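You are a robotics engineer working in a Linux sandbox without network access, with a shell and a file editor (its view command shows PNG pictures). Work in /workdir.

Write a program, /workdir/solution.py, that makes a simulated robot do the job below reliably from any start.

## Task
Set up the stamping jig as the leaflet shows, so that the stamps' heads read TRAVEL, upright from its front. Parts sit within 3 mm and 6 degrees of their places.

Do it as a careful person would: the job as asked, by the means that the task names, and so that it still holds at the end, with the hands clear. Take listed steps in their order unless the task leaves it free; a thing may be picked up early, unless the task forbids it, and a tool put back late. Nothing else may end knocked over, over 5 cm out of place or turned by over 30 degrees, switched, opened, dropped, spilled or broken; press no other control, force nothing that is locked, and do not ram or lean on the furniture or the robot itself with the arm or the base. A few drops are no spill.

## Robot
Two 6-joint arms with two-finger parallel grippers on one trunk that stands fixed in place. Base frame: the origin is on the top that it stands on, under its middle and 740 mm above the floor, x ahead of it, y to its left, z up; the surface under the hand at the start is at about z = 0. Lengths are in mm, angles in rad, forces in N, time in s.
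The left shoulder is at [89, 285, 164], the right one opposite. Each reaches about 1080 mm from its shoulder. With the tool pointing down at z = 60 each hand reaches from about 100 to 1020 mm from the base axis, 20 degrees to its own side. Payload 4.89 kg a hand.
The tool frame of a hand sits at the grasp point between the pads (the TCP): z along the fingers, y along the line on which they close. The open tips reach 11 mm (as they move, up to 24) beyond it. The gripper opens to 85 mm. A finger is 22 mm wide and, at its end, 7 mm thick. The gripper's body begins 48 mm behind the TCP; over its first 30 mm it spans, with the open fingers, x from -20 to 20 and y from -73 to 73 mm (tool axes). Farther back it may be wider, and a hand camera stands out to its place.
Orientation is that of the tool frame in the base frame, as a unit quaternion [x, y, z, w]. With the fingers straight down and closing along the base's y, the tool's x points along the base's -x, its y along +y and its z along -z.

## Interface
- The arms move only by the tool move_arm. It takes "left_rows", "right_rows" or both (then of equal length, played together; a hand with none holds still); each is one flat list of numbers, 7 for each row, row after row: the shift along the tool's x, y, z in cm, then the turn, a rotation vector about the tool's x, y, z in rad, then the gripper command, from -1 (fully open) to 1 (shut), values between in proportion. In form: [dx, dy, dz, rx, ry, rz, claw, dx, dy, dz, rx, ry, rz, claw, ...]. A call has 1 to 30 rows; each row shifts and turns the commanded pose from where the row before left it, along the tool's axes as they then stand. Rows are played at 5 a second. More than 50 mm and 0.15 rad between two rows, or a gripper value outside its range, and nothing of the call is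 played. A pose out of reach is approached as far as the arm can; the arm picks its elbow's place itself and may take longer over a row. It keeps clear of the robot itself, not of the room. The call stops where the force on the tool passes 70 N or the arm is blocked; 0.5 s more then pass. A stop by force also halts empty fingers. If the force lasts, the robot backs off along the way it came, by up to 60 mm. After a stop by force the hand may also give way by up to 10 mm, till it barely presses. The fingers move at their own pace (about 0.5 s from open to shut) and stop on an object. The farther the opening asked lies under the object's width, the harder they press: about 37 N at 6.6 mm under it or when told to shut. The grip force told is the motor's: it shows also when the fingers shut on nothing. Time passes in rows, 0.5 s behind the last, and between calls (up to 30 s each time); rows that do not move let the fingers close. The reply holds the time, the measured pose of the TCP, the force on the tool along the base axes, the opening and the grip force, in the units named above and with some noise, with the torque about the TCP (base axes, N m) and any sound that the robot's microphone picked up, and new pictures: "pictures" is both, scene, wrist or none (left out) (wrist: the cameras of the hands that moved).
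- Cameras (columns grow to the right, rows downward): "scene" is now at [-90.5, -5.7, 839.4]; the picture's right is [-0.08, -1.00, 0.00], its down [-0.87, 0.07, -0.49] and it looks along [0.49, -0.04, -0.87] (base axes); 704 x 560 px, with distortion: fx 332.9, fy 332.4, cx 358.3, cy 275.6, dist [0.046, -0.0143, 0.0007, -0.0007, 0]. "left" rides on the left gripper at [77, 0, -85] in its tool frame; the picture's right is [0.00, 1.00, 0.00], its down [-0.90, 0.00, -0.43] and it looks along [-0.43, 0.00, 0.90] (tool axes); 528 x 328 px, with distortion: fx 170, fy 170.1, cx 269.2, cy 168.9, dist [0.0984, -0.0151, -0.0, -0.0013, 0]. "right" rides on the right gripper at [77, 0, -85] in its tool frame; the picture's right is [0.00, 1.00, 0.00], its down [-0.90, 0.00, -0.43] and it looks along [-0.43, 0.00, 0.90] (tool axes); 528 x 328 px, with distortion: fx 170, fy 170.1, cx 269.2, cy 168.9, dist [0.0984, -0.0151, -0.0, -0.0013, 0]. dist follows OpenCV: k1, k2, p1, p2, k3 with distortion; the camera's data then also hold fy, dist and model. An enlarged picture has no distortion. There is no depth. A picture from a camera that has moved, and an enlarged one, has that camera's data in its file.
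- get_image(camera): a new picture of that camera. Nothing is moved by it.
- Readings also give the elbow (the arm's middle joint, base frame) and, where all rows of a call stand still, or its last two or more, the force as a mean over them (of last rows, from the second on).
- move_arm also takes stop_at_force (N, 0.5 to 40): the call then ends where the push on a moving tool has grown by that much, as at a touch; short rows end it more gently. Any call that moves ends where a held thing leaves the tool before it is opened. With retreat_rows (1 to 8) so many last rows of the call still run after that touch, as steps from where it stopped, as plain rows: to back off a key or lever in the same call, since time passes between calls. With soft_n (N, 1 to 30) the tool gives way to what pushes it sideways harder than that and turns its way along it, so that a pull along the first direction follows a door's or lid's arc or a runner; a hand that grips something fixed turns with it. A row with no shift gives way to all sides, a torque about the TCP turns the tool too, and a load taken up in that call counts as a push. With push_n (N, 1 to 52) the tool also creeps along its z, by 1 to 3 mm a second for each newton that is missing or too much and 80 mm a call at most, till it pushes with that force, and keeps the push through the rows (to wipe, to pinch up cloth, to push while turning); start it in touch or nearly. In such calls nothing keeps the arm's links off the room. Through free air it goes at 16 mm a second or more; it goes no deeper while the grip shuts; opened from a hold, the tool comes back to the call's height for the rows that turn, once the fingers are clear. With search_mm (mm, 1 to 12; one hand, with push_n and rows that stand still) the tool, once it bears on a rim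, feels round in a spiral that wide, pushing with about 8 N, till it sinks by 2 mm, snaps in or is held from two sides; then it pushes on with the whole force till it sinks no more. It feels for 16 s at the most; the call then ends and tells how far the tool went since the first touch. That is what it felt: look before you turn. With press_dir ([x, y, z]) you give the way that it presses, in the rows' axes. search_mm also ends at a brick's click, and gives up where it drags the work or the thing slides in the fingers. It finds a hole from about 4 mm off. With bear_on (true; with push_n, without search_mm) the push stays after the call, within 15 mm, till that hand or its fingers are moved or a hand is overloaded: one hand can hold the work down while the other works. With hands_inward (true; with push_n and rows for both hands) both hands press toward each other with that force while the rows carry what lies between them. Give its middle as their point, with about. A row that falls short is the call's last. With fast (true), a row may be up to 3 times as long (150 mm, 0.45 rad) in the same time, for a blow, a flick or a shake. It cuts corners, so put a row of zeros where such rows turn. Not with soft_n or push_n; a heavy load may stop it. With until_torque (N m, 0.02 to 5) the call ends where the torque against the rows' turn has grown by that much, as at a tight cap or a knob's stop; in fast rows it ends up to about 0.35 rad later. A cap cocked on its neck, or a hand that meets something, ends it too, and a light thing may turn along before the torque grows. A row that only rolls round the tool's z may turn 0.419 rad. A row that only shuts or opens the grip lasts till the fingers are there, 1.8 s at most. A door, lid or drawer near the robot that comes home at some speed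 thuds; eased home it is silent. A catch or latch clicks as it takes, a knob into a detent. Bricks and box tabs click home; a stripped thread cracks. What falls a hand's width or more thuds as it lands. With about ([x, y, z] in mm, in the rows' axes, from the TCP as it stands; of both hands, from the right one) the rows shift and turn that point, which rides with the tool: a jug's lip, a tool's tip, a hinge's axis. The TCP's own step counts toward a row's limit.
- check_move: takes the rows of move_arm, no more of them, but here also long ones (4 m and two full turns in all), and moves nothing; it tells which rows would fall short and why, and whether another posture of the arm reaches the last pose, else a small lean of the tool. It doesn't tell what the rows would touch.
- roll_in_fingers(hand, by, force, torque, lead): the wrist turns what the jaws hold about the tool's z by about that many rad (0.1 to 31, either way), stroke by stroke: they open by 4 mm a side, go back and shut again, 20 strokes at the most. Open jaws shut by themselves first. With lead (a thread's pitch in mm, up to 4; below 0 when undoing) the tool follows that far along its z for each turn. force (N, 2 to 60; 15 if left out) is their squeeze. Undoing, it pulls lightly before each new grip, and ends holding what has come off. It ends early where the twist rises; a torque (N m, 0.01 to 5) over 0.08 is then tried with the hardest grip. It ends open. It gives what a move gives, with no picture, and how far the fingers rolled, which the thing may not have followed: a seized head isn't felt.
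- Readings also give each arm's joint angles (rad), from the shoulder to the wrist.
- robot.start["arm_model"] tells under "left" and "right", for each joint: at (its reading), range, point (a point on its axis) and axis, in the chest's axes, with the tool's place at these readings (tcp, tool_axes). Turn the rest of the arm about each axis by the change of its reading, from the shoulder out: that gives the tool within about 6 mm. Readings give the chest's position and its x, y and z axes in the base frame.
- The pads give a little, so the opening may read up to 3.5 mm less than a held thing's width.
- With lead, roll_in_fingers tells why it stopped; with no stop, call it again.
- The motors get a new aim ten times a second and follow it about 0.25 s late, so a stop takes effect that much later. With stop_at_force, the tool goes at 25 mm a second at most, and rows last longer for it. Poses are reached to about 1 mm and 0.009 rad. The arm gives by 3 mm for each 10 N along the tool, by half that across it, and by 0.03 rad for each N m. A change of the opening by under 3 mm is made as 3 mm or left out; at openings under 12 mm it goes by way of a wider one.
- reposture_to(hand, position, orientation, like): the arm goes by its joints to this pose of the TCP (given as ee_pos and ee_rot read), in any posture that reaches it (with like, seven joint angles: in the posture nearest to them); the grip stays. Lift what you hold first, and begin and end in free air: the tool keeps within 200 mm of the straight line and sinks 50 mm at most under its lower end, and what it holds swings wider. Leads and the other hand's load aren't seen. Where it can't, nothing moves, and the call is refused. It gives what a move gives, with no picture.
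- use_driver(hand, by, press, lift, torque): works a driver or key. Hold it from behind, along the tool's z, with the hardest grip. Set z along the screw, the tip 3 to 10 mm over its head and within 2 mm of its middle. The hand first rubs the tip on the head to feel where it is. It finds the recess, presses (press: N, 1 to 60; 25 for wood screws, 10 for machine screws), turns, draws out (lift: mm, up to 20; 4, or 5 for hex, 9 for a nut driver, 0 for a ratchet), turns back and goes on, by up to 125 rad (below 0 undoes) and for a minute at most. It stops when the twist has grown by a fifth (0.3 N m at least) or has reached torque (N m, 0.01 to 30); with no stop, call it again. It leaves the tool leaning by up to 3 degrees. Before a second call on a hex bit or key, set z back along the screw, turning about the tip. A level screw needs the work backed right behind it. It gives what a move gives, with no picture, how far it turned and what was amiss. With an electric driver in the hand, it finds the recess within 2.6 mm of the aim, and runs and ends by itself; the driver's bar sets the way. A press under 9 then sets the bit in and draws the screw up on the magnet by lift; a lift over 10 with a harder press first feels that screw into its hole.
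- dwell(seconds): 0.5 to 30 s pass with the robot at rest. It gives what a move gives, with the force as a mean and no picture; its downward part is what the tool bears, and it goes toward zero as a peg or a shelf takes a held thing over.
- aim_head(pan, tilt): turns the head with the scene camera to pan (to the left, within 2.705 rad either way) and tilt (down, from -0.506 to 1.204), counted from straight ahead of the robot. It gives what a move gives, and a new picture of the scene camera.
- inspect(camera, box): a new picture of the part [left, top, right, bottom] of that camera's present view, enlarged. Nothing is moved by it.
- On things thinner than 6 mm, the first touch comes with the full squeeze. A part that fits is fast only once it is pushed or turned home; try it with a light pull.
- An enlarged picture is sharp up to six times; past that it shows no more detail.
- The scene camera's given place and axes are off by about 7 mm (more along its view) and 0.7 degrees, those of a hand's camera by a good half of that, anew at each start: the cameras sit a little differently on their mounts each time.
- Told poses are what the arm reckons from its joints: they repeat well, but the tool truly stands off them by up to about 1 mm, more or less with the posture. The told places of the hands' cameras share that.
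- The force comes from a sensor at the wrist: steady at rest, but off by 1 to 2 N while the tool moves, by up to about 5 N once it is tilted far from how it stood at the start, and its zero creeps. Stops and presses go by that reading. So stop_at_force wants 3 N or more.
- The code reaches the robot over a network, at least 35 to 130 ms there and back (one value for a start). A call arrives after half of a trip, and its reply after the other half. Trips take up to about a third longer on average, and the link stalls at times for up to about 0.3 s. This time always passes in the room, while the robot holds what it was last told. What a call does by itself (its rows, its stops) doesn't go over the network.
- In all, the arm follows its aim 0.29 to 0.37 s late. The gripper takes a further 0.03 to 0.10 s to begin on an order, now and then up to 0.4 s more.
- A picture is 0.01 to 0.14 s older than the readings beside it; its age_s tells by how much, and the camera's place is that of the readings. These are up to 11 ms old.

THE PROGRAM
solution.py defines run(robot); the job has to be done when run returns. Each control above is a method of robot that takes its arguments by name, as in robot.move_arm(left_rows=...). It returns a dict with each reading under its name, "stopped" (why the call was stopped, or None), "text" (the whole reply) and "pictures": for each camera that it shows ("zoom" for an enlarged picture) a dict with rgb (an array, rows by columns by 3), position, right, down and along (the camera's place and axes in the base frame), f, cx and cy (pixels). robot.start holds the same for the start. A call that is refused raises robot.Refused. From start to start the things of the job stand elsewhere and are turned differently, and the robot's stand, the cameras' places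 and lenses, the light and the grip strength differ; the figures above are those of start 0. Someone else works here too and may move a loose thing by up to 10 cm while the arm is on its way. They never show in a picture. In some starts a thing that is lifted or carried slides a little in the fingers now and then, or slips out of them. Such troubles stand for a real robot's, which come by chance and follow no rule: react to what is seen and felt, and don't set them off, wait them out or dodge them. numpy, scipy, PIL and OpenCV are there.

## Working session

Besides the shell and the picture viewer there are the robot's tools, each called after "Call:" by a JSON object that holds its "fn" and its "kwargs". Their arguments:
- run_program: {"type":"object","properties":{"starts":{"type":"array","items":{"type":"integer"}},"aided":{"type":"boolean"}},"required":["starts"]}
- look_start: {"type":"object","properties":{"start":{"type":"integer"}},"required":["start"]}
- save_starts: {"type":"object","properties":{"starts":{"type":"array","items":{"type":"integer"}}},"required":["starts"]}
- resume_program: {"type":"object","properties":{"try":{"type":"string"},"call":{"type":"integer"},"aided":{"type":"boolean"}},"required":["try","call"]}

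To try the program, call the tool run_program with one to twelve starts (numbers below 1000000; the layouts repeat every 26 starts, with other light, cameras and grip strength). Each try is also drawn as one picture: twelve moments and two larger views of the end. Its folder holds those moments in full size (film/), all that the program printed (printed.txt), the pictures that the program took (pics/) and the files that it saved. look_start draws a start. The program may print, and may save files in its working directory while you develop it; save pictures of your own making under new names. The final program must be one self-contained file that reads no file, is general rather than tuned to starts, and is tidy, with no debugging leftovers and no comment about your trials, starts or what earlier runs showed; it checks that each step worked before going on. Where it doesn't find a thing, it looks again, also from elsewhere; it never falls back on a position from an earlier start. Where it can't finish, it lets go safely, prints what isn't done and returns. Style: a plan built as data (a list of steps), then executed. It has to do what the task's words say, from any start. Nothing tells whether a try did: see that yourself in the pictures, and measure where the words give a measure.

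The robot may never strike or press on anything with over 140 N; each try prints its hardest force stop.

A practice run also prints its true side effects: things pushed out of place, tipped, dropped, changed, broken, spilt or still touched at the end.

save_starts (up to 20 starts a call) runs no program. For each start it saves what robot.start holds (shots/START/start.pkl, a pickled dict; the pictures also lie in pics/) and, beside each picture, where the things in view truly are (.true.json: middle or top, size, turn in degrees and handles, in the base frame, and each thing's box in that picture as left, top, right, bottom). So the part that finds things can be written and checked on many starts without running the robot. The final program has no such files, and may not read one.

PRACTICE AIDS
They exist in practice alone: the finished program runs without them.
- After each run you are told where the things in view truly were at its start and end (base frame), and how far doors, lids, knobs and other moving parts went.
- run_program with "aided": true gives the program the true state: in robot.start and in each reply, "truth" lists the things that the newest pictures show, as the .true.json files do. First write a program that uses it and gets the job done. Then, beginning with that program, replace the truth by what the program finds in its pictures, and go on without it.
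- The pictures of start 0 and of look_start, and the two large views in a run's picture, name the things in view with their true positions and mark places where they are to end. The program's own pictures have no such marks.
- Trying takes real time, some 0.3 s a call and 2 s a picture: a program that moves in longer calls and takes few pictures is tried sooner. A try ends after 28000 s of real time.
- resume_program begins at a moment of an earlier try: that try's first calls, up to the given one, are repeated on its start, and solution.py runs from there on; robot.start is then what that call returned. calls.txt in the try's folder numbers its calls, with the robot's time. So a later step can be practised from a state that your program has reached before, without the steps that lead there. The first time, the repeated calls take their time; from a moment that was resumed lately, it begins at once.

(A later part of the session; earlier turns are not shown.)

Call:
{"fn": "look_start", "kwargs": {"start": 3}}

```text
time_s: 0.0
left_ee_pos: [595.5, 387.4, 264.8]
left_ee_rot: [0.0, 1.0, 0.0, 0.0]
left_contact_force: [0.0, 0.0, 0.0]
left_moment: [0.0, 0.0, 0.0]
left_grip_width: 85.3
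left_gripper_force: 0.0
left_joint angles: [-0.192, 0.084, 0.0, 1.693, 1.778, 1.571, -0.192]
left_elbow: [96.0, 420.0, 588.0]
right_ee_pos: [527.5, -190.0, 257.1]
right_ee_rot: [0.0, 1.0, 0.0, 0.0]
right_contact_force: [0.0, 0.0, 0.0]
right_moment: [0.0, 0.0, 0.0]
right_grip_width: 85.3
right_gripper_force: 0.1
right_joint angles: [0.197, 0.052, 0.0, 1.749, 1.799, 1.571, 0.197]
right_elbow: [79.9, -409.2, 587.9]
chest position: [0.1, -0.1, 164.1]
chest axes: [[1.0, 0.0, 0.0], [0.0, 1.0, 0.0], [0.0, 0.0, 1.0]]
pictures: runs/003_start3/pics/000_scene.png, runs/003_start3/pics/000_right.png, runs/003_start3/pics/000_left.png
```

View /workdir/runs/003_start3/pics/000_scene.png

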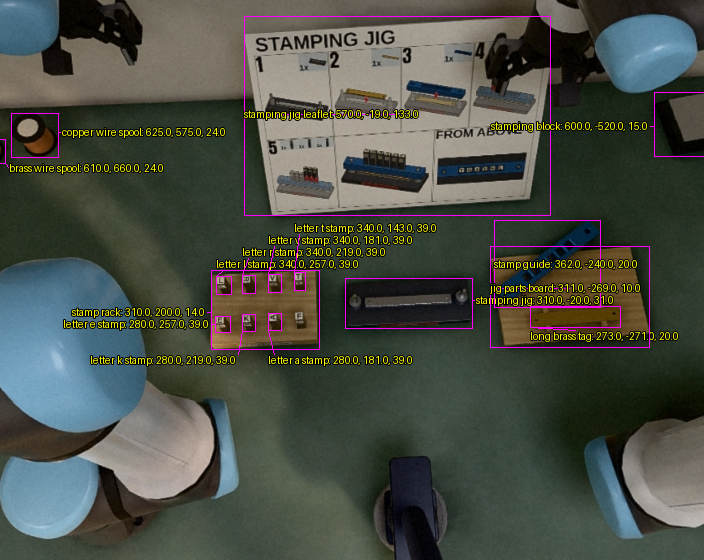

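```bash
cd /workdir; cat > solution.py <<'EOF'
import numpy as np, pickle
from PIL import Image
def run(robot):
    s=robot.start
    print(s.get('truth'))
    boxes={'l_all':[235,10,560,225],'l1':[245,45,335,135],'l2':[325,40,410,130],'l3':[395,35,485,125],'l4':[465,30,555,120],'l5':[255,130,345,220],'l6':[335,125,440,210],'l7':[428,120,540,205],
           'jig':[335,250,480,350],'rack':[200,255,330,360],'board':[480,210,660,360]}
    for k,b in boxes.items():
        r=robot.inspect(camera='scene',box=b)
        p=r['pictures']['zoom']
        print(k,{a:(v if a!='rgb' else v.shape) for a,v in p.items()}, r['text'][-300:])
        Image.fromarray(p['rgb']).save(f'z_{k}.png')
EOF
```

```text
(no output)
```

Call:
{"fn": "run_program", "kwargs": {"starts": [3], "aided": true}}

```text
start 3: the program ran to its end; ended at 3 s after 11 calls; force stops 0; side effects: none; picture: runs/004_start3/film.png
truly, at the start (base frame, mm): stamping jig middle [310.0, -20.0, 31.0], turned -90.0 degrees; long brass tag middle [273.0, -271.0, 20.0], turned -88.0 degrees; stamp guide middle [362.0, -240.0, 20.0], turned 124.0 degrees; letter e stamp middle [280.0, 257.0, 39.0], turned -90.0 degrees; letter a stamp middle [280.0, 181.0, 39.0], turned 0.0 degrees; letter l stamp middle [340.0, 257.0, 39.0], turned -90.0 degrees; letter r stamp middle [340.0, 219.0, 39.0], turned -180.0 degrees; letter v stamp middle [340.0, 181.0, 39.0], turned -90.0 degrees; letter t stamp middle [340.0, 143.0, 39.0], turned -90.0 degrees; stamping jig leaflet middle [570.0, -19.0, 133.0], turned -89.0 degrees; copper wire spool middle [625.0, 575.0, 24.0], turned 90.0 degrees; jig parts board middle [311.0, -269.0, 10.0], turned -88.0 degrees; brass wire spool middle [610.0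, 660.0, 24.0], turned 90.0 degrees; stamping block middle [600.0, -520.0, 15.0], turned -82.0 degrees; letter k stamp middle [280.0, 219.0, 39.0], turned -90.0 degrees; stamp rack middle [310.0, 200.0, 14.0], turned -90.0 degrees
truly, at the end (base frame, mm): stamping jig middle [310.0, -20.0, 31.0], turned -90.0 degrees; long brass tag middle [273.0, -271.0, 20.0], turned -88.0 degrees; stamp guide middle [362.0, -240.0, 20.0], turned 124.0 degrees; letter e stamp middle [280.0, 257.0, 39.0], turned -90.0 degrees; letter a stamp middle [280.0, 181.0, 39.0], turned 0.0 degrees; letter l stamp middle [340.0, 257.0, 39.0], turned -90.0 degrees; letter r stamp middle [340.0, 219.0, 39.0], turned -180.0 degrees; letter v stamp middle [340.0, 181.0, 39.0], turned -90.0 degrees; letter t stamp middle [340.0, 143.0, 39.0], turned -90.0 degrees; stamping jig leaflet middle [570.0, -19.0, 133.0], turned -89.0 degrees; copper wire spool middle [625.0, 575.0, 24.0], turned 90.0 degrees; jig parts board middle [311.0, -269.0, 10.0], turned -88.0 degrees; brass wire spool middle [610.0, 660.0, 24.0], turned 90.0 degrees; stamping block middle [600.0, -520.0, 15.0], turned -82.0 degrees; letter k stamp middle [280.0, 219.0, 39.0], turned -90.0 degrees; stamp rack middle [310.0, 200.0, 14.0], turned -90.0 degrees
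 times; it has an f, cx and cy of its own
l3 {'position': array([  15.8,   61.6, 1047.4]), 'right': array([-0.0464, -0.9989,  0.    ]), 'down': array([-0.9491,  0.0441, -0.3117]), 'along': array([ 0.3114, -0.0145, -0.9502]), 'f': 4385.7, 'cx': -161.1, 'cy': 1510.6, 'age_s': 0.027, 'rgb': (563, 704, 3)} 6.30 times; it has an f, cx and cy of its own
l4 {'position': array([  15.8,   61.6, 1047.4]), 'right': array([-0.0464, -0.9989,  0.    ]), 'down': array([-0.9491,  0.0441, -0.3117]), 'along': array([ 0.3114, -0.0145, -0.9502]), 'f': 4381.8, 'cx': -598.0, 'cy': 1539.3, 'age_s': 0.04, 'rgb': (563, 704, 3)} 6.29 times; it has an f, cx and cy of its own
l5 {'position': array([  15.8,   61.6, 1047.4]), 'right': array([-0.0464, -0.9989,  0.    ]), 'down': array([-0.9491,  0.0441, -0.3117]), 'along': array([ 0.3114, -0.0145, -0.9502]), 'f': 4358.1, 'cx': 716.1, 'cy': 911.0, 'age_s': 0.029, 'rgb': (563, 704, 3)} 6.26 times; it has an f, cx and cy of its own
l6 {'position': array([  15.8,   61.6, 1047.4]), 'right': array([-0.0464, -0.9989,  0.    ]), 'down': array([-0.9491,  0.0441, -0.3117]), 'along': array([ 0.3114, -0.0145, -0.9502]), 'f': 4615.4, 'cx': 158.5, 'cy': 998.1, 'age_s': 0.038, 'rgb': (563, 704, 3)} 6.63 times; it has an f, cx and cy of its own
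l7 {'position': array([  15.8,   61.6, 1047.4]), 'right': array([-0.0464, -0.9989,  0.    ]), 'down': array([-0.9491,  0.0441, -0.3117]), 'along': array([ 0.3114, -0.0145, -0.9502]), 'f': 4392.9, 'cx': -439.1, 'cy': 994.7, 'age_s': 0.018, 'rgb': (563, 704, 3)} 6.31 times; it has an f, cx and cy of its own
jig {'position': array([  15.8,   61.6, 1047.4]), 'right': array([-0.0464, -0.9989,  0.    ]), 'down': array([-0.9491,  0.0441, -0.3117]), 'along': array([ 0.3114, -0.0145, -0.9502]), 'f': 3384.2, 'cx': 113.2, 'cy': 162.9, 'age_s': 0.04, 'rgb': (563, 704, 3)} 4.86 times; it has an f, cx and cy of its own
rack {'position': array([  15.8,   61.6, 1047.4]), 'right': array([-0.0464, -0.9989,  0.    ]), 'down': array([-0.9491,  0.0441, -0.3117]), 'along': array([ 0.3114, -0.0145, -0.9502]), 'f': 3733.6, 'cx': 850.9, 'cy': 110.5, 'age_s': 0.016, 'rgb': (563, 704, 3)} 5.36 times; it has an f, cx and cy of its own
board {'position': array([  15.8,   61.6, 1047.4]), 'right': array([-0.0464, -0.9989,  0.    ]), 'down': array([-0.9491,  0.0441, -0.3117]), 'along': array([ 0.3114, -0.0145, -0.9502]), 'f': 2615.4, 'cx': -438.7, 'cy': 246.4, 'age_s': 0.029, 'rgb': (563, 704, 3)} 3.76 times; it has an f, cx and cy of its own
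```

```bash
cd /workdir; ls runs/004_start3 runs/004_start3/*/; head -c 1500 runs/004_start3/printed.txt; cat > /workdir/mont.py <<'EOF'
import sys
from PIL import Image
def mont(files,out,cols=3,scale=1.0):
    ims=[Image.open(f).convert('RGB') for f in files]
    if scale!=1: ims=[i.resize((int(i.width*scale),int(i.height*scale)),Image.LANCZOS) for i in ims]
    w=max(i.width for i in ims);h=max(i.height for i in ims)
    rows=(len(ims)+cols-1)//cols
    W=Image.new('RGB',(w*cols,h*rows))
    for j,i in enumerate(ims): W.paste(i,((j%cols)*w,(j//cols)*h))
    W.save(out)
if __name__=='__main__':
    mont(sys.argv[4:],sys.argv[1],int(sys.argv[2]),float(sys.argv[3]))
EOF
cd runs/004_start3; python3 ../../mont.py /tmp/a.png 3 1 $(find . -name 'z_l[1-35-7].png'|sort); python3 ../../mont.py /tmp/b.png 2 1 $(find . -name 'z_jig.png' -o -name z_rack.png -o -name z_board.png -o -name z_l4.png)
```

```text
runs/004_start3:
calls.txt
film
film.png
pics
printed.txt
solution.py
z_board.png
z_jig.png
z_l1.png
z_l2.png
z_l3.png
z_l4.png
z_l5.png
z_l6.png
z_l7.png
z_l_all.png
z_rack.png

runs/004_start3/film/:
00_0s.png
01_0s.png
02_0s.png
03_0s.png
04_0s.png
05_0s.png
06_3s.png
07_3s.png
08_3s.png
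09_3s.png
10_3s.png
11_3s.png

runs/004_start3/pics/:
000_left.json
000_left.png
000_right.json
000_right.png
000_scene.json
000_scene.png
001_zoom.json
001_zoom.png
002_zoom.json
002_zoom.png
003_zoom.json
003_zoom.png
004_zoom.json
004_zoom.png
005_zoom.json
005_zoom.png
006_zoom.json
006_zoom.png
007_zoom.json
007_zoom.png
008_zoom.json
008_zoom.png
009_zoom.json
009_zoom.png
010_zoom.json
010_zoom.png
011_zoom.json
011_zoom.png
[{'name': 'stamping jig', 'centre': [310.0, -20.0, 31.0], 'size': [190.0, 68.0, 62.0], 'yaw': -90.0, 'tilt': 0, 'foot_top_z': [0.0, 62.0]}, {'name': 'long brass tag', 'centre': [273.0, -271.0, 20.0], 'size': [132.0, 20.0, 2.0], 'yaw': -88.0, 'tilt': 0, 'foot_top_z': [19.0, 21.0]}, {'name': 'stamp guide', 'centre': [362.0, -240.0, 20.0], 'size': [190.0, 28.0, 20.0], 'yaw': 124.0, 'tilt': 0, 'foot_top_z': [10.0, 30.0]}, {'name': 'letter e stamp', 'centre': [280.0, 257.0, 39.0], 'size': [12.0, 12.0, 70.0], 'yaw': -90.0, 'tilt': 0, 'foot_top_z': [4.0, 74.0]}, {'name': 'letter a stamp', 'centre': [280.0, 181.0, 39.0], 'size': [12.0, 12.0, 70.0], 'yaw': 0.0, 'tilt': 0, 'foot_top_z': [4.0, 74.0]}, {'name': 'letter l stamp', 'centre': [340.0, 257.0, 39.0], 'size': [12.0, 12.0, 70.0], 'yaw': -90.0, 'tilt': 0, 'foot_top_z': [4.0, 74.0]}, {'name': 'letter r stamp', 'centre': [340.0, 219.0, 39.0], 'size': [12.0, 12.0, 70.0], 'yaw': -180.0, 'tilt': 0, 'foot_top_z': [4.0, 74.0]}, {'name': 'letter v stamp', 'centre': [340.0, 181.0, 39.0], 'size': [12.0, 12.0, 70.0], 'yaw': -90.0, 'tilt': 0, 'foot_top_z': [4.0, 74.0]}, {'name': 'letter t stamp', 'centre': [340.0, 143.0, 39.0], 'size': [12.0, 12.0, 70.0], 'yaw': -90.0, 'tilt': 0, 'foot_top_z': [4.0, 74.0]}, {'name': 'stamping jig leaflet', 'centre': [570.0, -19.0, 133.0], 'size': [420.0, 193.0, 265.0], 'yaw':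 -89.0, 'tilt': 0, 'foot_top_z': [0.0, 265.0]}, {'name': 'copper wire spool', 'centre': [625.0, 575.0, 24.0], 'size': [54.0, 54.0, 48.0]
```

View /tmp/a.png

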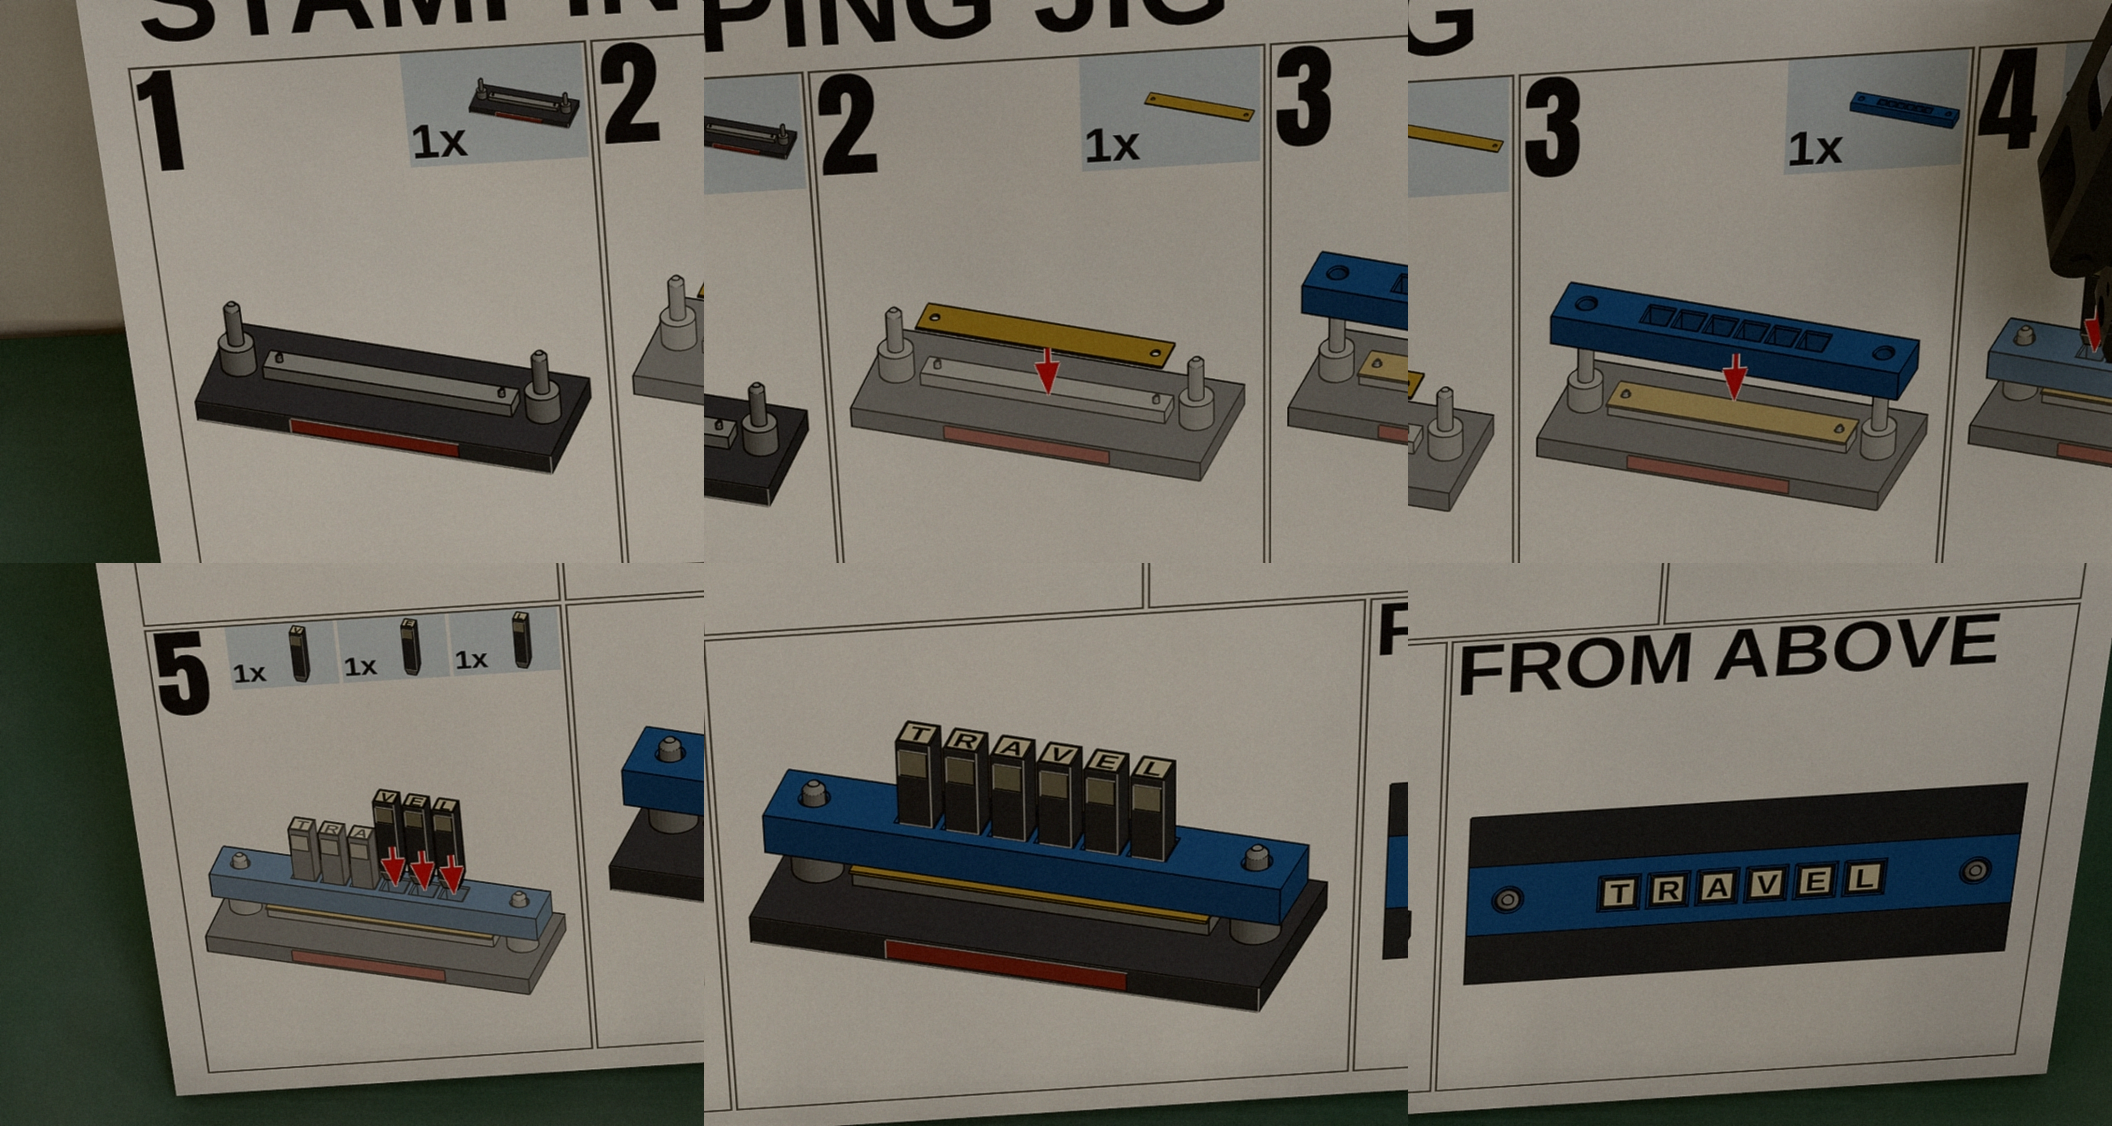

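View /tmp/b.png

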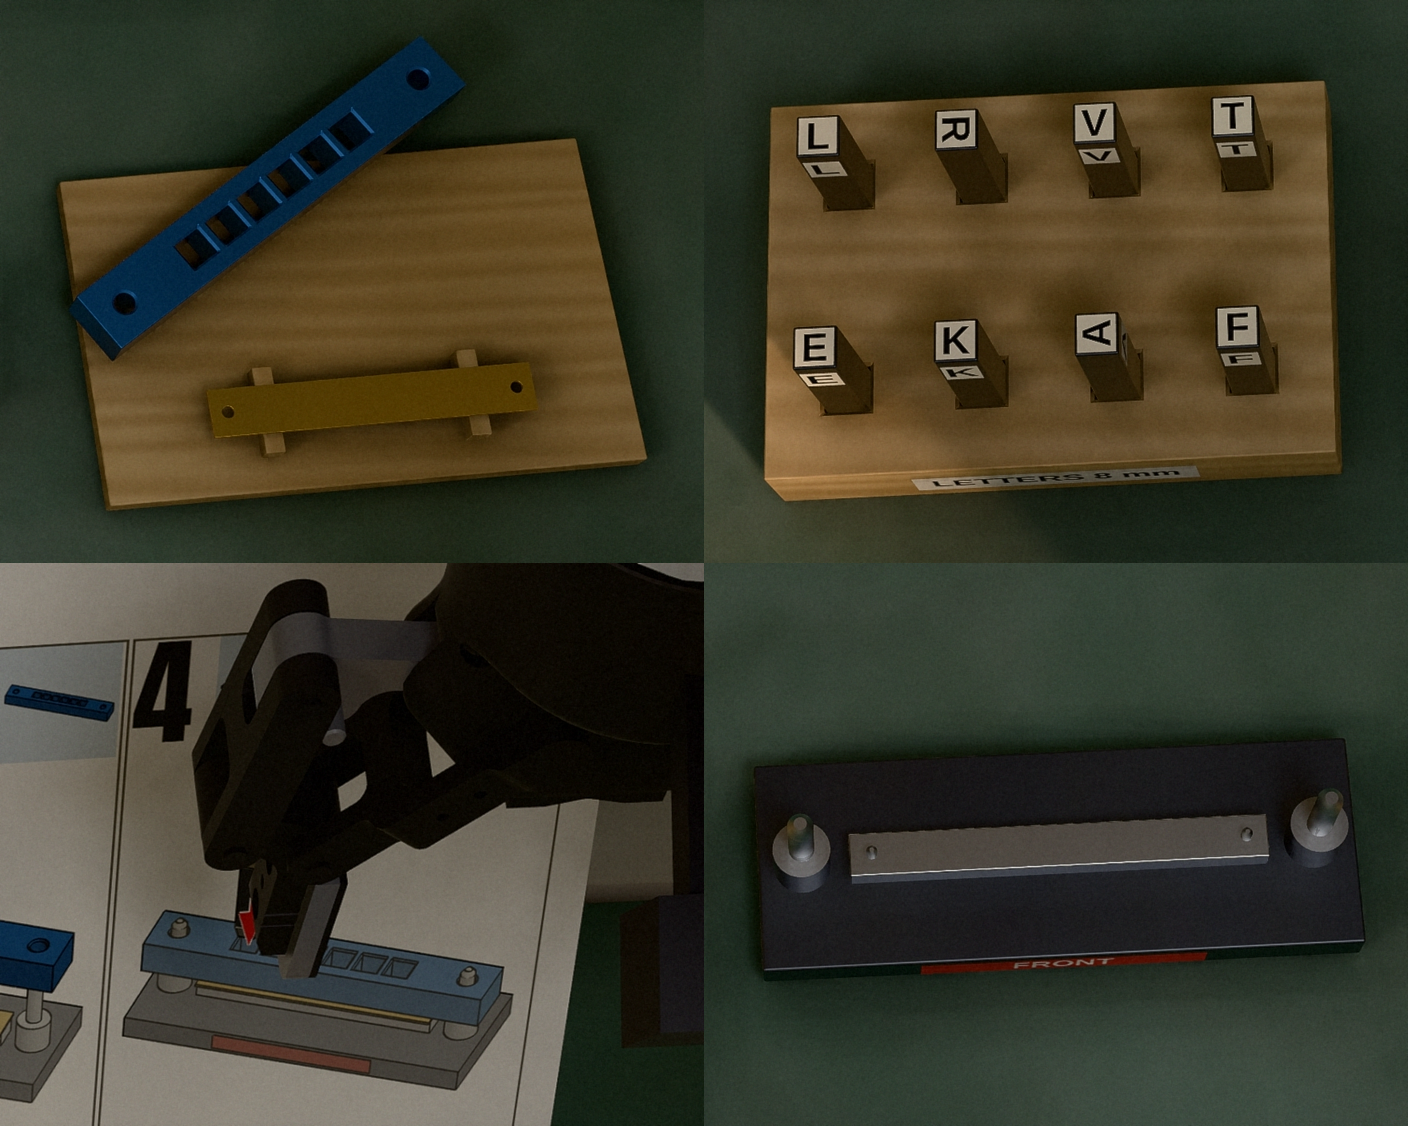

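```bash
mkdir -p /workdir/dev; cd /workdir; cat > dev/lib0.py <<'EOF'
import numpy as np, pickle, math
from PIL import Image
from scipy.spatial.transform import Rotation as Rot
def down(yaw):
    """tool x points along heading yaw"""
    c,s=math.cos(yaw),math.sin(yaw)
    return np.array([[c,s,0],[s,-c,0],[0,0,-1.0]])
class Arm:
    def __init__(s,robot,side):
        s.robot=robot;s.side=side;s.claw=-1.0;s.read(robot.start)
    def read(s,r):
        s.r=r
        s.p=np.array(r[s.side+'_ee_pos']);s.R=Rot.from_quat(r[s.side+'_ee_rot']).as_matrix()
        s.q=r[s.side+'_joint angles']
    def rows(s,p,R,step=40,turn=0.14,rv=None):
        if rv is None: rv=Rot.from_matrix(s.R.T@R).as_rotvec()
        d=np.array(p)-s.p
        n=max(1,math.ceil(np.linalg.norm(d)/step),math.ceil(np.linalg.norm(rv)/turn))
        out=[]
        for i in range(n):
            Ri=s.R@Rot.from_rotvec(rv*i/n).as_matrix()
            out.append([*(Ri.T@d/n/10),*(rv/n),s.claw])
        return out
    def play(s,rows,**kw):
        for i in range(0,len(rows),30):
            r=s.robot.move_arm(**{s.side+'_rows':[float(v) for row in rows[i:i+30] for v in row]},**kw)
            s.read(r)
            if r['stopped']: print('STOP',r['stopped']);break
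        return r
    def go(s,p,R,step=40,**kw):
        r=s.play(s.rows(p,R,step),**kw)
        print(s.side,'go',np.round(p,1),'err',np.round(s.p-p,2),np.round(Rot.from_matrix(R.T@s.R).as_rotvec(),4),'t',r['time_s'],'q',s.q)
        return r
    def grip(s,w):
        s.claw=float(np.clip(1-2*w/85,-1,1))
        r=s.play([[0,0,0,0,0,0,s.claw]]*2)
        print('grip',w,r[s.side+'_grip_width'],r[s.side+'_gripper_force'])
        return r
def project(c,P):
    P=np.atleast_2d(P)-c['position']
    x=P@c['right']/(P@c['along']);y=P@c['down']/(P@c['along'])
    if 'dist' in c:
        k1,k2,p1,p2,k3=c['dist'];r2=x*x+y*y;g=1+k1*r2+k2*r2*r2+k3*r2**3
        x,y=x*g+2*p1*x*y+p2*(r2+2*x*x),y*g+p1*(r2+2*y*y)+2*p2*x*y
    return np.c_[x*c['f']+c['cx'],y*c.get('fy',c['f'])+c['cy']]
def zoom(robot,cam,c,P,m=4):
    uv=project(c,P);h,w=c['rgb'].shape[:2]
    b=[max(0,uv[:,0].min()-m),max(0,uv[:,1].min()-m),min(w,uv[:,0].max()+m),min(h,uv[:,1].max()+m)]
    r=robot.inspect(camera=cam,box=[int(round(v)) for v in b])
    z=r['pictures']['zoom'];print('zoom',np.round(b),z['rgb'].shape,z['f'],z['cx'],z['cy'])
    return z
def boxpts(t,pad=3):
    a=math.radians(t['yaw']);R=np.array([[math.cos(a),-math.sin(a),0],[math.sin(a),math.cos(a),0],[0,0,1]])
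    return np.array([np.array(t['centre'])+R@((np.array(t['size'])/2+pad)*[i,j,k]) for i in(-1,1) for j in(-1,1) for k in (-1,1)])
EOF
cat dev/lib0.py > solution.py; cat >> solution.py <<'EOF'
def run(robot):
    T={t['name']:t for t in robot.start['truth']}
    L=Arm(robot,'left');R=Arm(robot,'right')
    for a in (L,R):
        a.go(a.p+[0,0,60],a.R)
    R.go([330,-200,300],down(math.pi))
    L.go([400,450,300],down(math.pi))
    r=robot.check_move(left_rows=[0,0,10,0,0,0,-1, 20,0,10,0,0,0,-1,0,-80,0,0,0,0,-1]);print({k:v for k,v in r.items()})
    r=robot.check_move(left_rows=[0,0,10,0,0,0,-1]);print({k:v for k,v in r.items()})
    c=robot.get_image(camera='right');print({k:v for k,v in c.items() if k!='pictures'})
    def shot(a,name,things):
        c=robot.get_image(camera=a.side)['pictures'][a.side]
        Image.fromarray(c['rgb']).save(f'{name}_full.png')
        for k,t in enumerate(things):
            z=zoom(robot,a.side,c,boxpts(T[t]));Image.fromarray(z['rgb']).save(f'{name}_{k}.png')
    shot(R,'a',['stamping jig','jig parts board','stamp rack'])
    R.go([350,-260,150],down(math.pi))
    shot(R,'b',['long brass tag','stamp guide'])
    R.go([330,-20,150],down(math.pi))
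    shot(R,'c',['stamping jig'])
    R.go([310,-20,120],down(-math.pi/2))
    shot(R,'d',['stamping jig'])
    for w in (60,40,20,12,0):
        R.grip(w)
        c=robot.get_image(camera='right')
    R.go([330,-250,250],down(math.pi))
    L.go([380,200,160],down(math.pi))
    shot(L,'e',['stamp rack','letter r stamp'])
EOF
```

```text
(no output)
```

Call:
{"fn": "run_program", "kwargs": {"starts": [3], "aided": true}}

```text
start 3: the program ran to its end; ended at 29 s after 36 calls; force stops 0; side effects: none; picture: runs/005_start3/film.png
truly, at the start (base frame, mm): stamping jig middle [310.0, -20.0, 31.0], turned -90.0 degrees; long brass tag middle [273.0, -271.0, 20.0], turned -88.0 degrees; stamp guide middle [362.0, -240.0, 20.0], turned 124.0 degrees; letter e stamp middle [280.0, 257.0, 39.0], turned -90.0 degrees; letter a stamp middle [280.0, 181.0, 39.0], turned 0.0 degrees; letter l stamp middle [340.0, 257.0, 39.0], turned -90.0 degrees; letter r stamp middle [340.0, 219.0, 39.0], turned -180.0 degrees; letter v stamp middle [340.0, 181.0, 39.0], turned -90.0 degrees; letter t stamp middle [340.0, 143.0, 39.0], turned -90.0 degrees; stamping jig leaflet middle [570.0, -19.0, 133.0], turned -89.0 degrees; copper wire spool middle [625.0, 575.0, 24.0], turned 90.0 degrees; jig parts board middle [311.0, -269.0, 10.0], turned -88.0 degrees; brass wire spool middle [610.0, 660.0, 24.0], turned 90.0 degrees; stamping block middle [600.0, -520.0, 15.0], turned -82.0 degrees; letter k stamp middle [280.0, 219.0, 39.0], turned -90.0 degrees; stamp rack middle [310.0, 200.0, 14.0], turned -90.0 degrees
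truly, at the end (base frame, mm): stamping jig middle [222.0, -7.0, 31.0], turned -90.0 degrees; long brass tag middle [273.0, -271.0, 20.0], turned -88.0 degrees; stamp guide middle [362.0, -240.0, 20.0], turned 124.0 degrees; letter e stamp middle [280.0, 257.0, 39.0], turned -90.0 degrees; letter a stamp middle [280.0, 181.0, 39.0], turned 0.0 degrees; letter l stamp middle [340.0, 257.0, 39.0], turned -90.0 degrees; letter r stamp middle [340.0, 219.0, 39.0], turned -180.0 degrees; letter v stamp middle [340.0, 181.0, 39.0], turned -90.0 degrees; letter t stamp middle [340.0, 143.0, 39.0], turned -90.0 degrees; letter k stamp middle [280.0, 219.0, 39.0], turned -90.0 degrees; stamp rack middle [310.0, 200.0, 14.0], turned -90.0 degrees; letter f stamp middle [280.0, 143.0, 39.0], turned -90.0 degrees; jig parts board middle [311.0, -269.0, 10.0], turned -88.0 degrees; stamping jig leaflet middle [570.0, -19.0, 133.0], turned -89.0 degrees; duster middle [268.0, 499.0, 23.0], its own corners [[304.0, 523.0, 1.0], [247.0, 582.0, 1.0], [290.0, 588.0, 28.0], [219.0, 419.0, 1.0]], 18% lying open; stamping block middle [600.0, -520.0, 15.0], turned -82.0 degrees
tamp', 'centre': [340.0, 181.0, 39.0], 'size': [12.0, 12.0, 70.0], 'yaw': -90.0, 'tilt': 0, 'foot_top_z': [4.0, 74.0]}, {'name': 'letter t stamp', 'centre': [340.0, 143.0, 39.0], 'size': [12.0, 12.0, 70.0], 'yaw': -90.0, 'tilt': 0, 'foot_top_z': [4.0, 74.0]}, {'name': 'jig parts board', 'centre': [311.0, -269.0, 10.0], 'size': [220.0, 140.0, 19.0], 'yaw': -88.0, 'tilt': 0, 'foot_top_z': [0.0, 19.0]}, {'name': 'stamping jig leaflet', 'centre': [570.0, -19.0, 133.0], 'size': [420.0, 193.0, 265.0], 'yaw': -89.0, 'tilt': 0, 'foot_top_z': [0.0, 265.0]}, {'name': 'letter k stamp', 'centre': [280.0, 219.0, 39.0], 'size':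 [12.0, 12.0, 70.0], 'yaw': -90.0, 'tilt': 0, 'foot_top_z': [4.0, 74.0]}, {'name': 'copper wire spool', 'centre': [625.0, 575.0, 24.0], 'size': [54.0, 54.0, 48.0], 'yaw': 90.0, 'tilt': 0, 'foot_top_z': [0.0, 48.0]}, {'name': 'stamp rack', 'centre': [310.0, 200.0, 14.0], 'size': [160.0, 110.0, 28.0], 'yaw': -90.0, 'tilt': 0, 'foot_top_z': [0.0, 28.0]}, {'name': 'brass wire spool', 'centre': [610.0, 660.0, 24.0], 'size': [54.0, 54.0, 48.0], 'yaw': 90.0, 'tilt': 0, 'foot_top_z': [0.0, 48.0]}, {'name': 'letter f stamp', 'centre': [280.0, 143.0, 39.0], 'size': [12.0, 12.0, 70.0], 'yaw': -90.0, 'tilt': 0, 'foot_top_z': [4.0, 74.0]}]}
zoom [301.  91. 445. 147.] (328, 528, 3) 678.7 -124.7 356.7
zoom [162.  72. 296. 159.] (328, 528, 3) 660.8 412.9 365.3
zoom [408.  73. 528. 151.] (328, 528, 3) 758.9 -539.1 399.1
right go [ 350 -260  150] err [ 0.2  0.  -0.1] [-0.002  0.002 -0.   ] t 8.7 q [0.087, -0.361, 0.0, 2.379, 2.016, 1.569, 0.087]
zoom [188.  67. 328. 107.] (328, 528, 3) 659.4 304.5 471.5
zoom [214. 102. 369. 214.] (328, 528, 3) 505.2 200.9 195.5
right go [330 -20 150] err [-0.2  1.  -0.4] [ 0.004 -0.    -0.   ] t 11.5 q [0.698, 0.061, 0.0, 2.035, 2.093, 1.574, 0.7]
zoom [156. 101. 380. 187.] (328, 528, 3) 416.0 266.0 223.8
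right go [310 -20 120] err [ 0.1 -0.7 -0.4] [-0.0014  0.0014 -0.0014] t 15.0 q [0.723, 0.075, 0.0, 2.11, 2.183, 1.571, -0.85]
zoom [208.  48. 329. 261.] (328, 528, 3) 271.6 264.9 185.0
grip 60 60.0 0.0
grip 40 40.0 0.1
grip 20 20.0 0.0
grip 12 11.9 0.0
grip 0 0.0 20.1
right go [ 330 -250  250] err [-0.6  0.  -0.7] [-0.006 -0.006 -0.   ] t 25.7 q [0.126, -0.496, 0.0, 2.187, 1.696, 1.566, 0.126]
left go [380 200 160] err [-0.3  0.5 -0.2] [-0.004  0.006 -0.002] t 28.0 q [0.25, -0.199, 0.0, 2.243, 2.039, 1.573, 0.251]
zoom [176.  17. 361. 147.] (328, 528, 3) 458.9 265.2 385.8
zoom [272. 106. 302. 142.] (328, 528, 3) 1581.0 99.4 576.8
```

```bash
cd /workdir/runs/005_start3; cut -c1-700 printed.txt | head -20; cat calls.txt | cut -c1-150; python3 ../../mont.py /tmp/a.png 4 1 a_*.png b_*.png c_*.png d_*.png e_*.png pics/*right.png; ls pics
```

```text
left go [595.5 387.4 324.8] err [-0.1 -0.2 -0.4] [0. 0. 0.] t 1.1 q [-0.192, 0.066, 0.0, 1.56, 1.627, 1.571, -0.192]
right go [ 527.5 -190.   317.1] err [0.4 0.  0.1] [0. 0. 0.] t 2.2 q [0.197, 0.03, 0.0, 1.616, 1.648, 1.571, 0.197]
right go [ 330 -200  300] err [-0.9 -0.5 -0.2] [-0.    -0.002 -0.   ] t 4.0 q [0.288, -0.415, 0.0, 2.016, 1.602, 1.571, 0.29]
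left go [400 450 300] err [-0.8  0.1 -0.1] [ 0.002 -0.004 -0.   ] t 6.0 q [-0.494, -0.436, 0.0, 2.026, 1.592, 1.567, -0.494]
{'stopped': None, 'text': "left hand would fall short: row 2, 3 (row 2: the arm would meet the robot's body; short by 67.0 mm and 0.0 rad; no clear posture reaches the last pose from here)", 'left hand would fall short': "row 2, 3 (row 2: the arm would meet the robot's body; short by 67.0 mm and 0.0 rad; no clear posture reaches the last pose from here)", 'truth': [{'name': 'stamping jig', 'centre': [310.0, -20.0, 31.0], 'size': [190.0, 68.0, 62.0], 'yaw': -90.0, 'tilt': 0, 'foot_top_z': [0.0, 62.0]}, {'name': 'long brass tag', 'centre': [273.0, -271.0, 20.0], 'size': [132.0, 20.0, 2.0], 'yaw': -88.0, 'tilt': 0, 'foot_top_z': [19.0, 21.0]}, {'name': 'stamp guide', 'centre': [362.0, -240.0, 2
{'stopped': None, 'text': 'every row is in reach', 'every row is in reach': '', 'truth': [{'name': 'stamping jig', 'centre': [310.0, -20.0, 31.0], 'size': [190.0, 68.0, 62.0], 'yaw': -90.0, 'tilt': 0, 'foot_top_z': [0.0, 62.0]}, {'name': 'long brass tag', 'centre': [273.0, -271.0, 20.0], 'size': [132.0, 20.0, 2.0], 'yaw': -88.0, 'tilt': 0, 'foot_top_z': [19.0, 21.0]}, {'name': 'stamp guide', 'centre': [362.0, -240.0, 20.0], 'size': [190.0, 28.0, 20.0], 'yaw': 124.0, 'tilt': 0, 'foot_top_z': [10.0, 30.0]}, {'name': 'letter e stamp', 'centre': [280.0, 257.0, 39.0], 'size': [12.0, 12.0, 70.0], 'yaw': -90.0, 'tilt': 0, 'foot_top_z': [4.0, 74.0]}, {'name': 'letter a stamp', 'centre': [280.0, 181.
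{'stopped': None, 'text': 'taken', 'taken': '', 'truth': [{'name': 'stamping jig', 'centre': [310.0, -20.0, 31.0], 'size': [190.0, 68.0, 62.0], 'yaw': -90.0, 'tilt': 0, 'foot_top_z': [0.0, 62.0]}, {'name': 'long brass tag', 'centre': [273.0, -271.0, 20.0], 'size': [132.0, 20.0, 2.0], 'yaw': -88.0, 'tilt': 0, 'foot_top_z': [19.0, 21.0]}, {'name': 'stamp guide', 'centre': [362.0, -240.0, 20.0], 'size': [190.0, 28.0, 20.0], 'yaw': 124.0, 'tilt': 0, 'foot_top_z': [10.0, 30.0]}, {'name': 'letter e stamp', 'centre': [280.0, 257.0, 39.0], 'size': [12.0, 12.0, 70.0], 'yaw': -90.0, 'tilt': 0, 'foot_top_z': [4.0, 74.0]}, {'name': 'letter a stamp', 'centre': [280.0, 181.0, 39.0], 'size': [12.0, 12.0, 7
zoom [301.  91. 445. 147.] (328, 528, 3) 678.7 -124.7 356.7
zoom [162.  72. 296. 159.] (328, 528, 3) 660.8 412.9 365.3
zoom [408.  73. 528. 151.] (328, 528, 3) 758.9 -539.1 399.1
right go [ 350 -260  150] err [ 0.2  0.  -0.1] [-0.002  0.002 -0.   ] t 8.7 q [0.087, -0.361, 0.0, 2.379, 2.016, 1.569, 0.087]
zoom [188.  67. 328. 107.] (328, 528, 3) 659.4 304.5 471.5
zoom [214. 102. 369. 214.] (328, 528, 3) 505.2 200.9 195.5
right go [330 -20 150] err [-0.2  1.  -0.4] [ 0.004 -0.    -0.   ] t 11.5 q [0.698, 0.061, 0.0, 2.035, 2.093, 1.574, 0.7]
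zoom [156. 101. 380. 187.] (328, 528, 3) 416.0 266.0 223.8
right go [310 -20 120] err [ 0.1 -0.7 -0.4] [-0.0014  0.0014 -0.0014] t 15.0 q [0.723, 0.075, 0.0, 2.11, 2.183, 1.571, -0.85]
zoom [208.  48. 329. 261.] (328, 528, 3) 271.6 264.9 185.0
grip 60 60.0 0.0
grip 40 40.0 0.1
grip 20 20.0 0.0
1 1.1 s move_arm
2 2.2 s move_arm
3 4.0 s move_arm
4 6.0 s move_arm
5 6.0 s check_move
6 6.1 s check_move
7 6.2 s get_image
8 6.3 s get_image
9 6.5 s inspect
10 6.7 s inspect
11 6.9 s inspect
12 8.7 s move_arm
13 8.8 s get_image
14 9.0 s inspect
15 9.2 s inspect
16 11.5 s move_arm
17 11.6 s get_image
18 11.8 s inspect
19 15.0 s move_arm
20 15.1 s get_image
21 15.3 s inspect
22 16.7 s move_arm
23 16.8 s get_image
24 18.2 s move_arm
25 18.2 s get_image
26 19.6 s move_arm
27 19.7 s get_image
28 21.0 s move_arm
29 21.1 s get_image
30 22.4 s move_arm
31 22.6 s get_image
32 25.7 s move_arm
33 28.0 s move_arm
34 28.1 s get_image
35 28.3 s inspect
36 28.5 s inspect
000_left.json
000_left.png
000_right.json
000_right.png
000_scene.json
000_scene.png
008_right.json
008_right.png
009_right.json
009_right.png
010_zoom.json
010_zoom.png
011_zoom.json
011_zoom.png
012_zoom.json
012_zoom.png
014_right.json
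014_right.png
015_zoom.json
015_zoom.png
016_zoom.json
016_zoom.png
019_right.json
019_right.png
020_zoom.json
020_zoom.png
022_right.json
022_right.png
023_zoom.json
023_zoom.png
026_right.json
026_right.png
028_right.json
028_right.png
030_right.json
030_right.png
032_right.json
032_right.png
035_right.json
035_right.png
039_left.json
039_left.png
040_zoom.json
040_zoom.png
041_zoom.json
041_zoom.png
```

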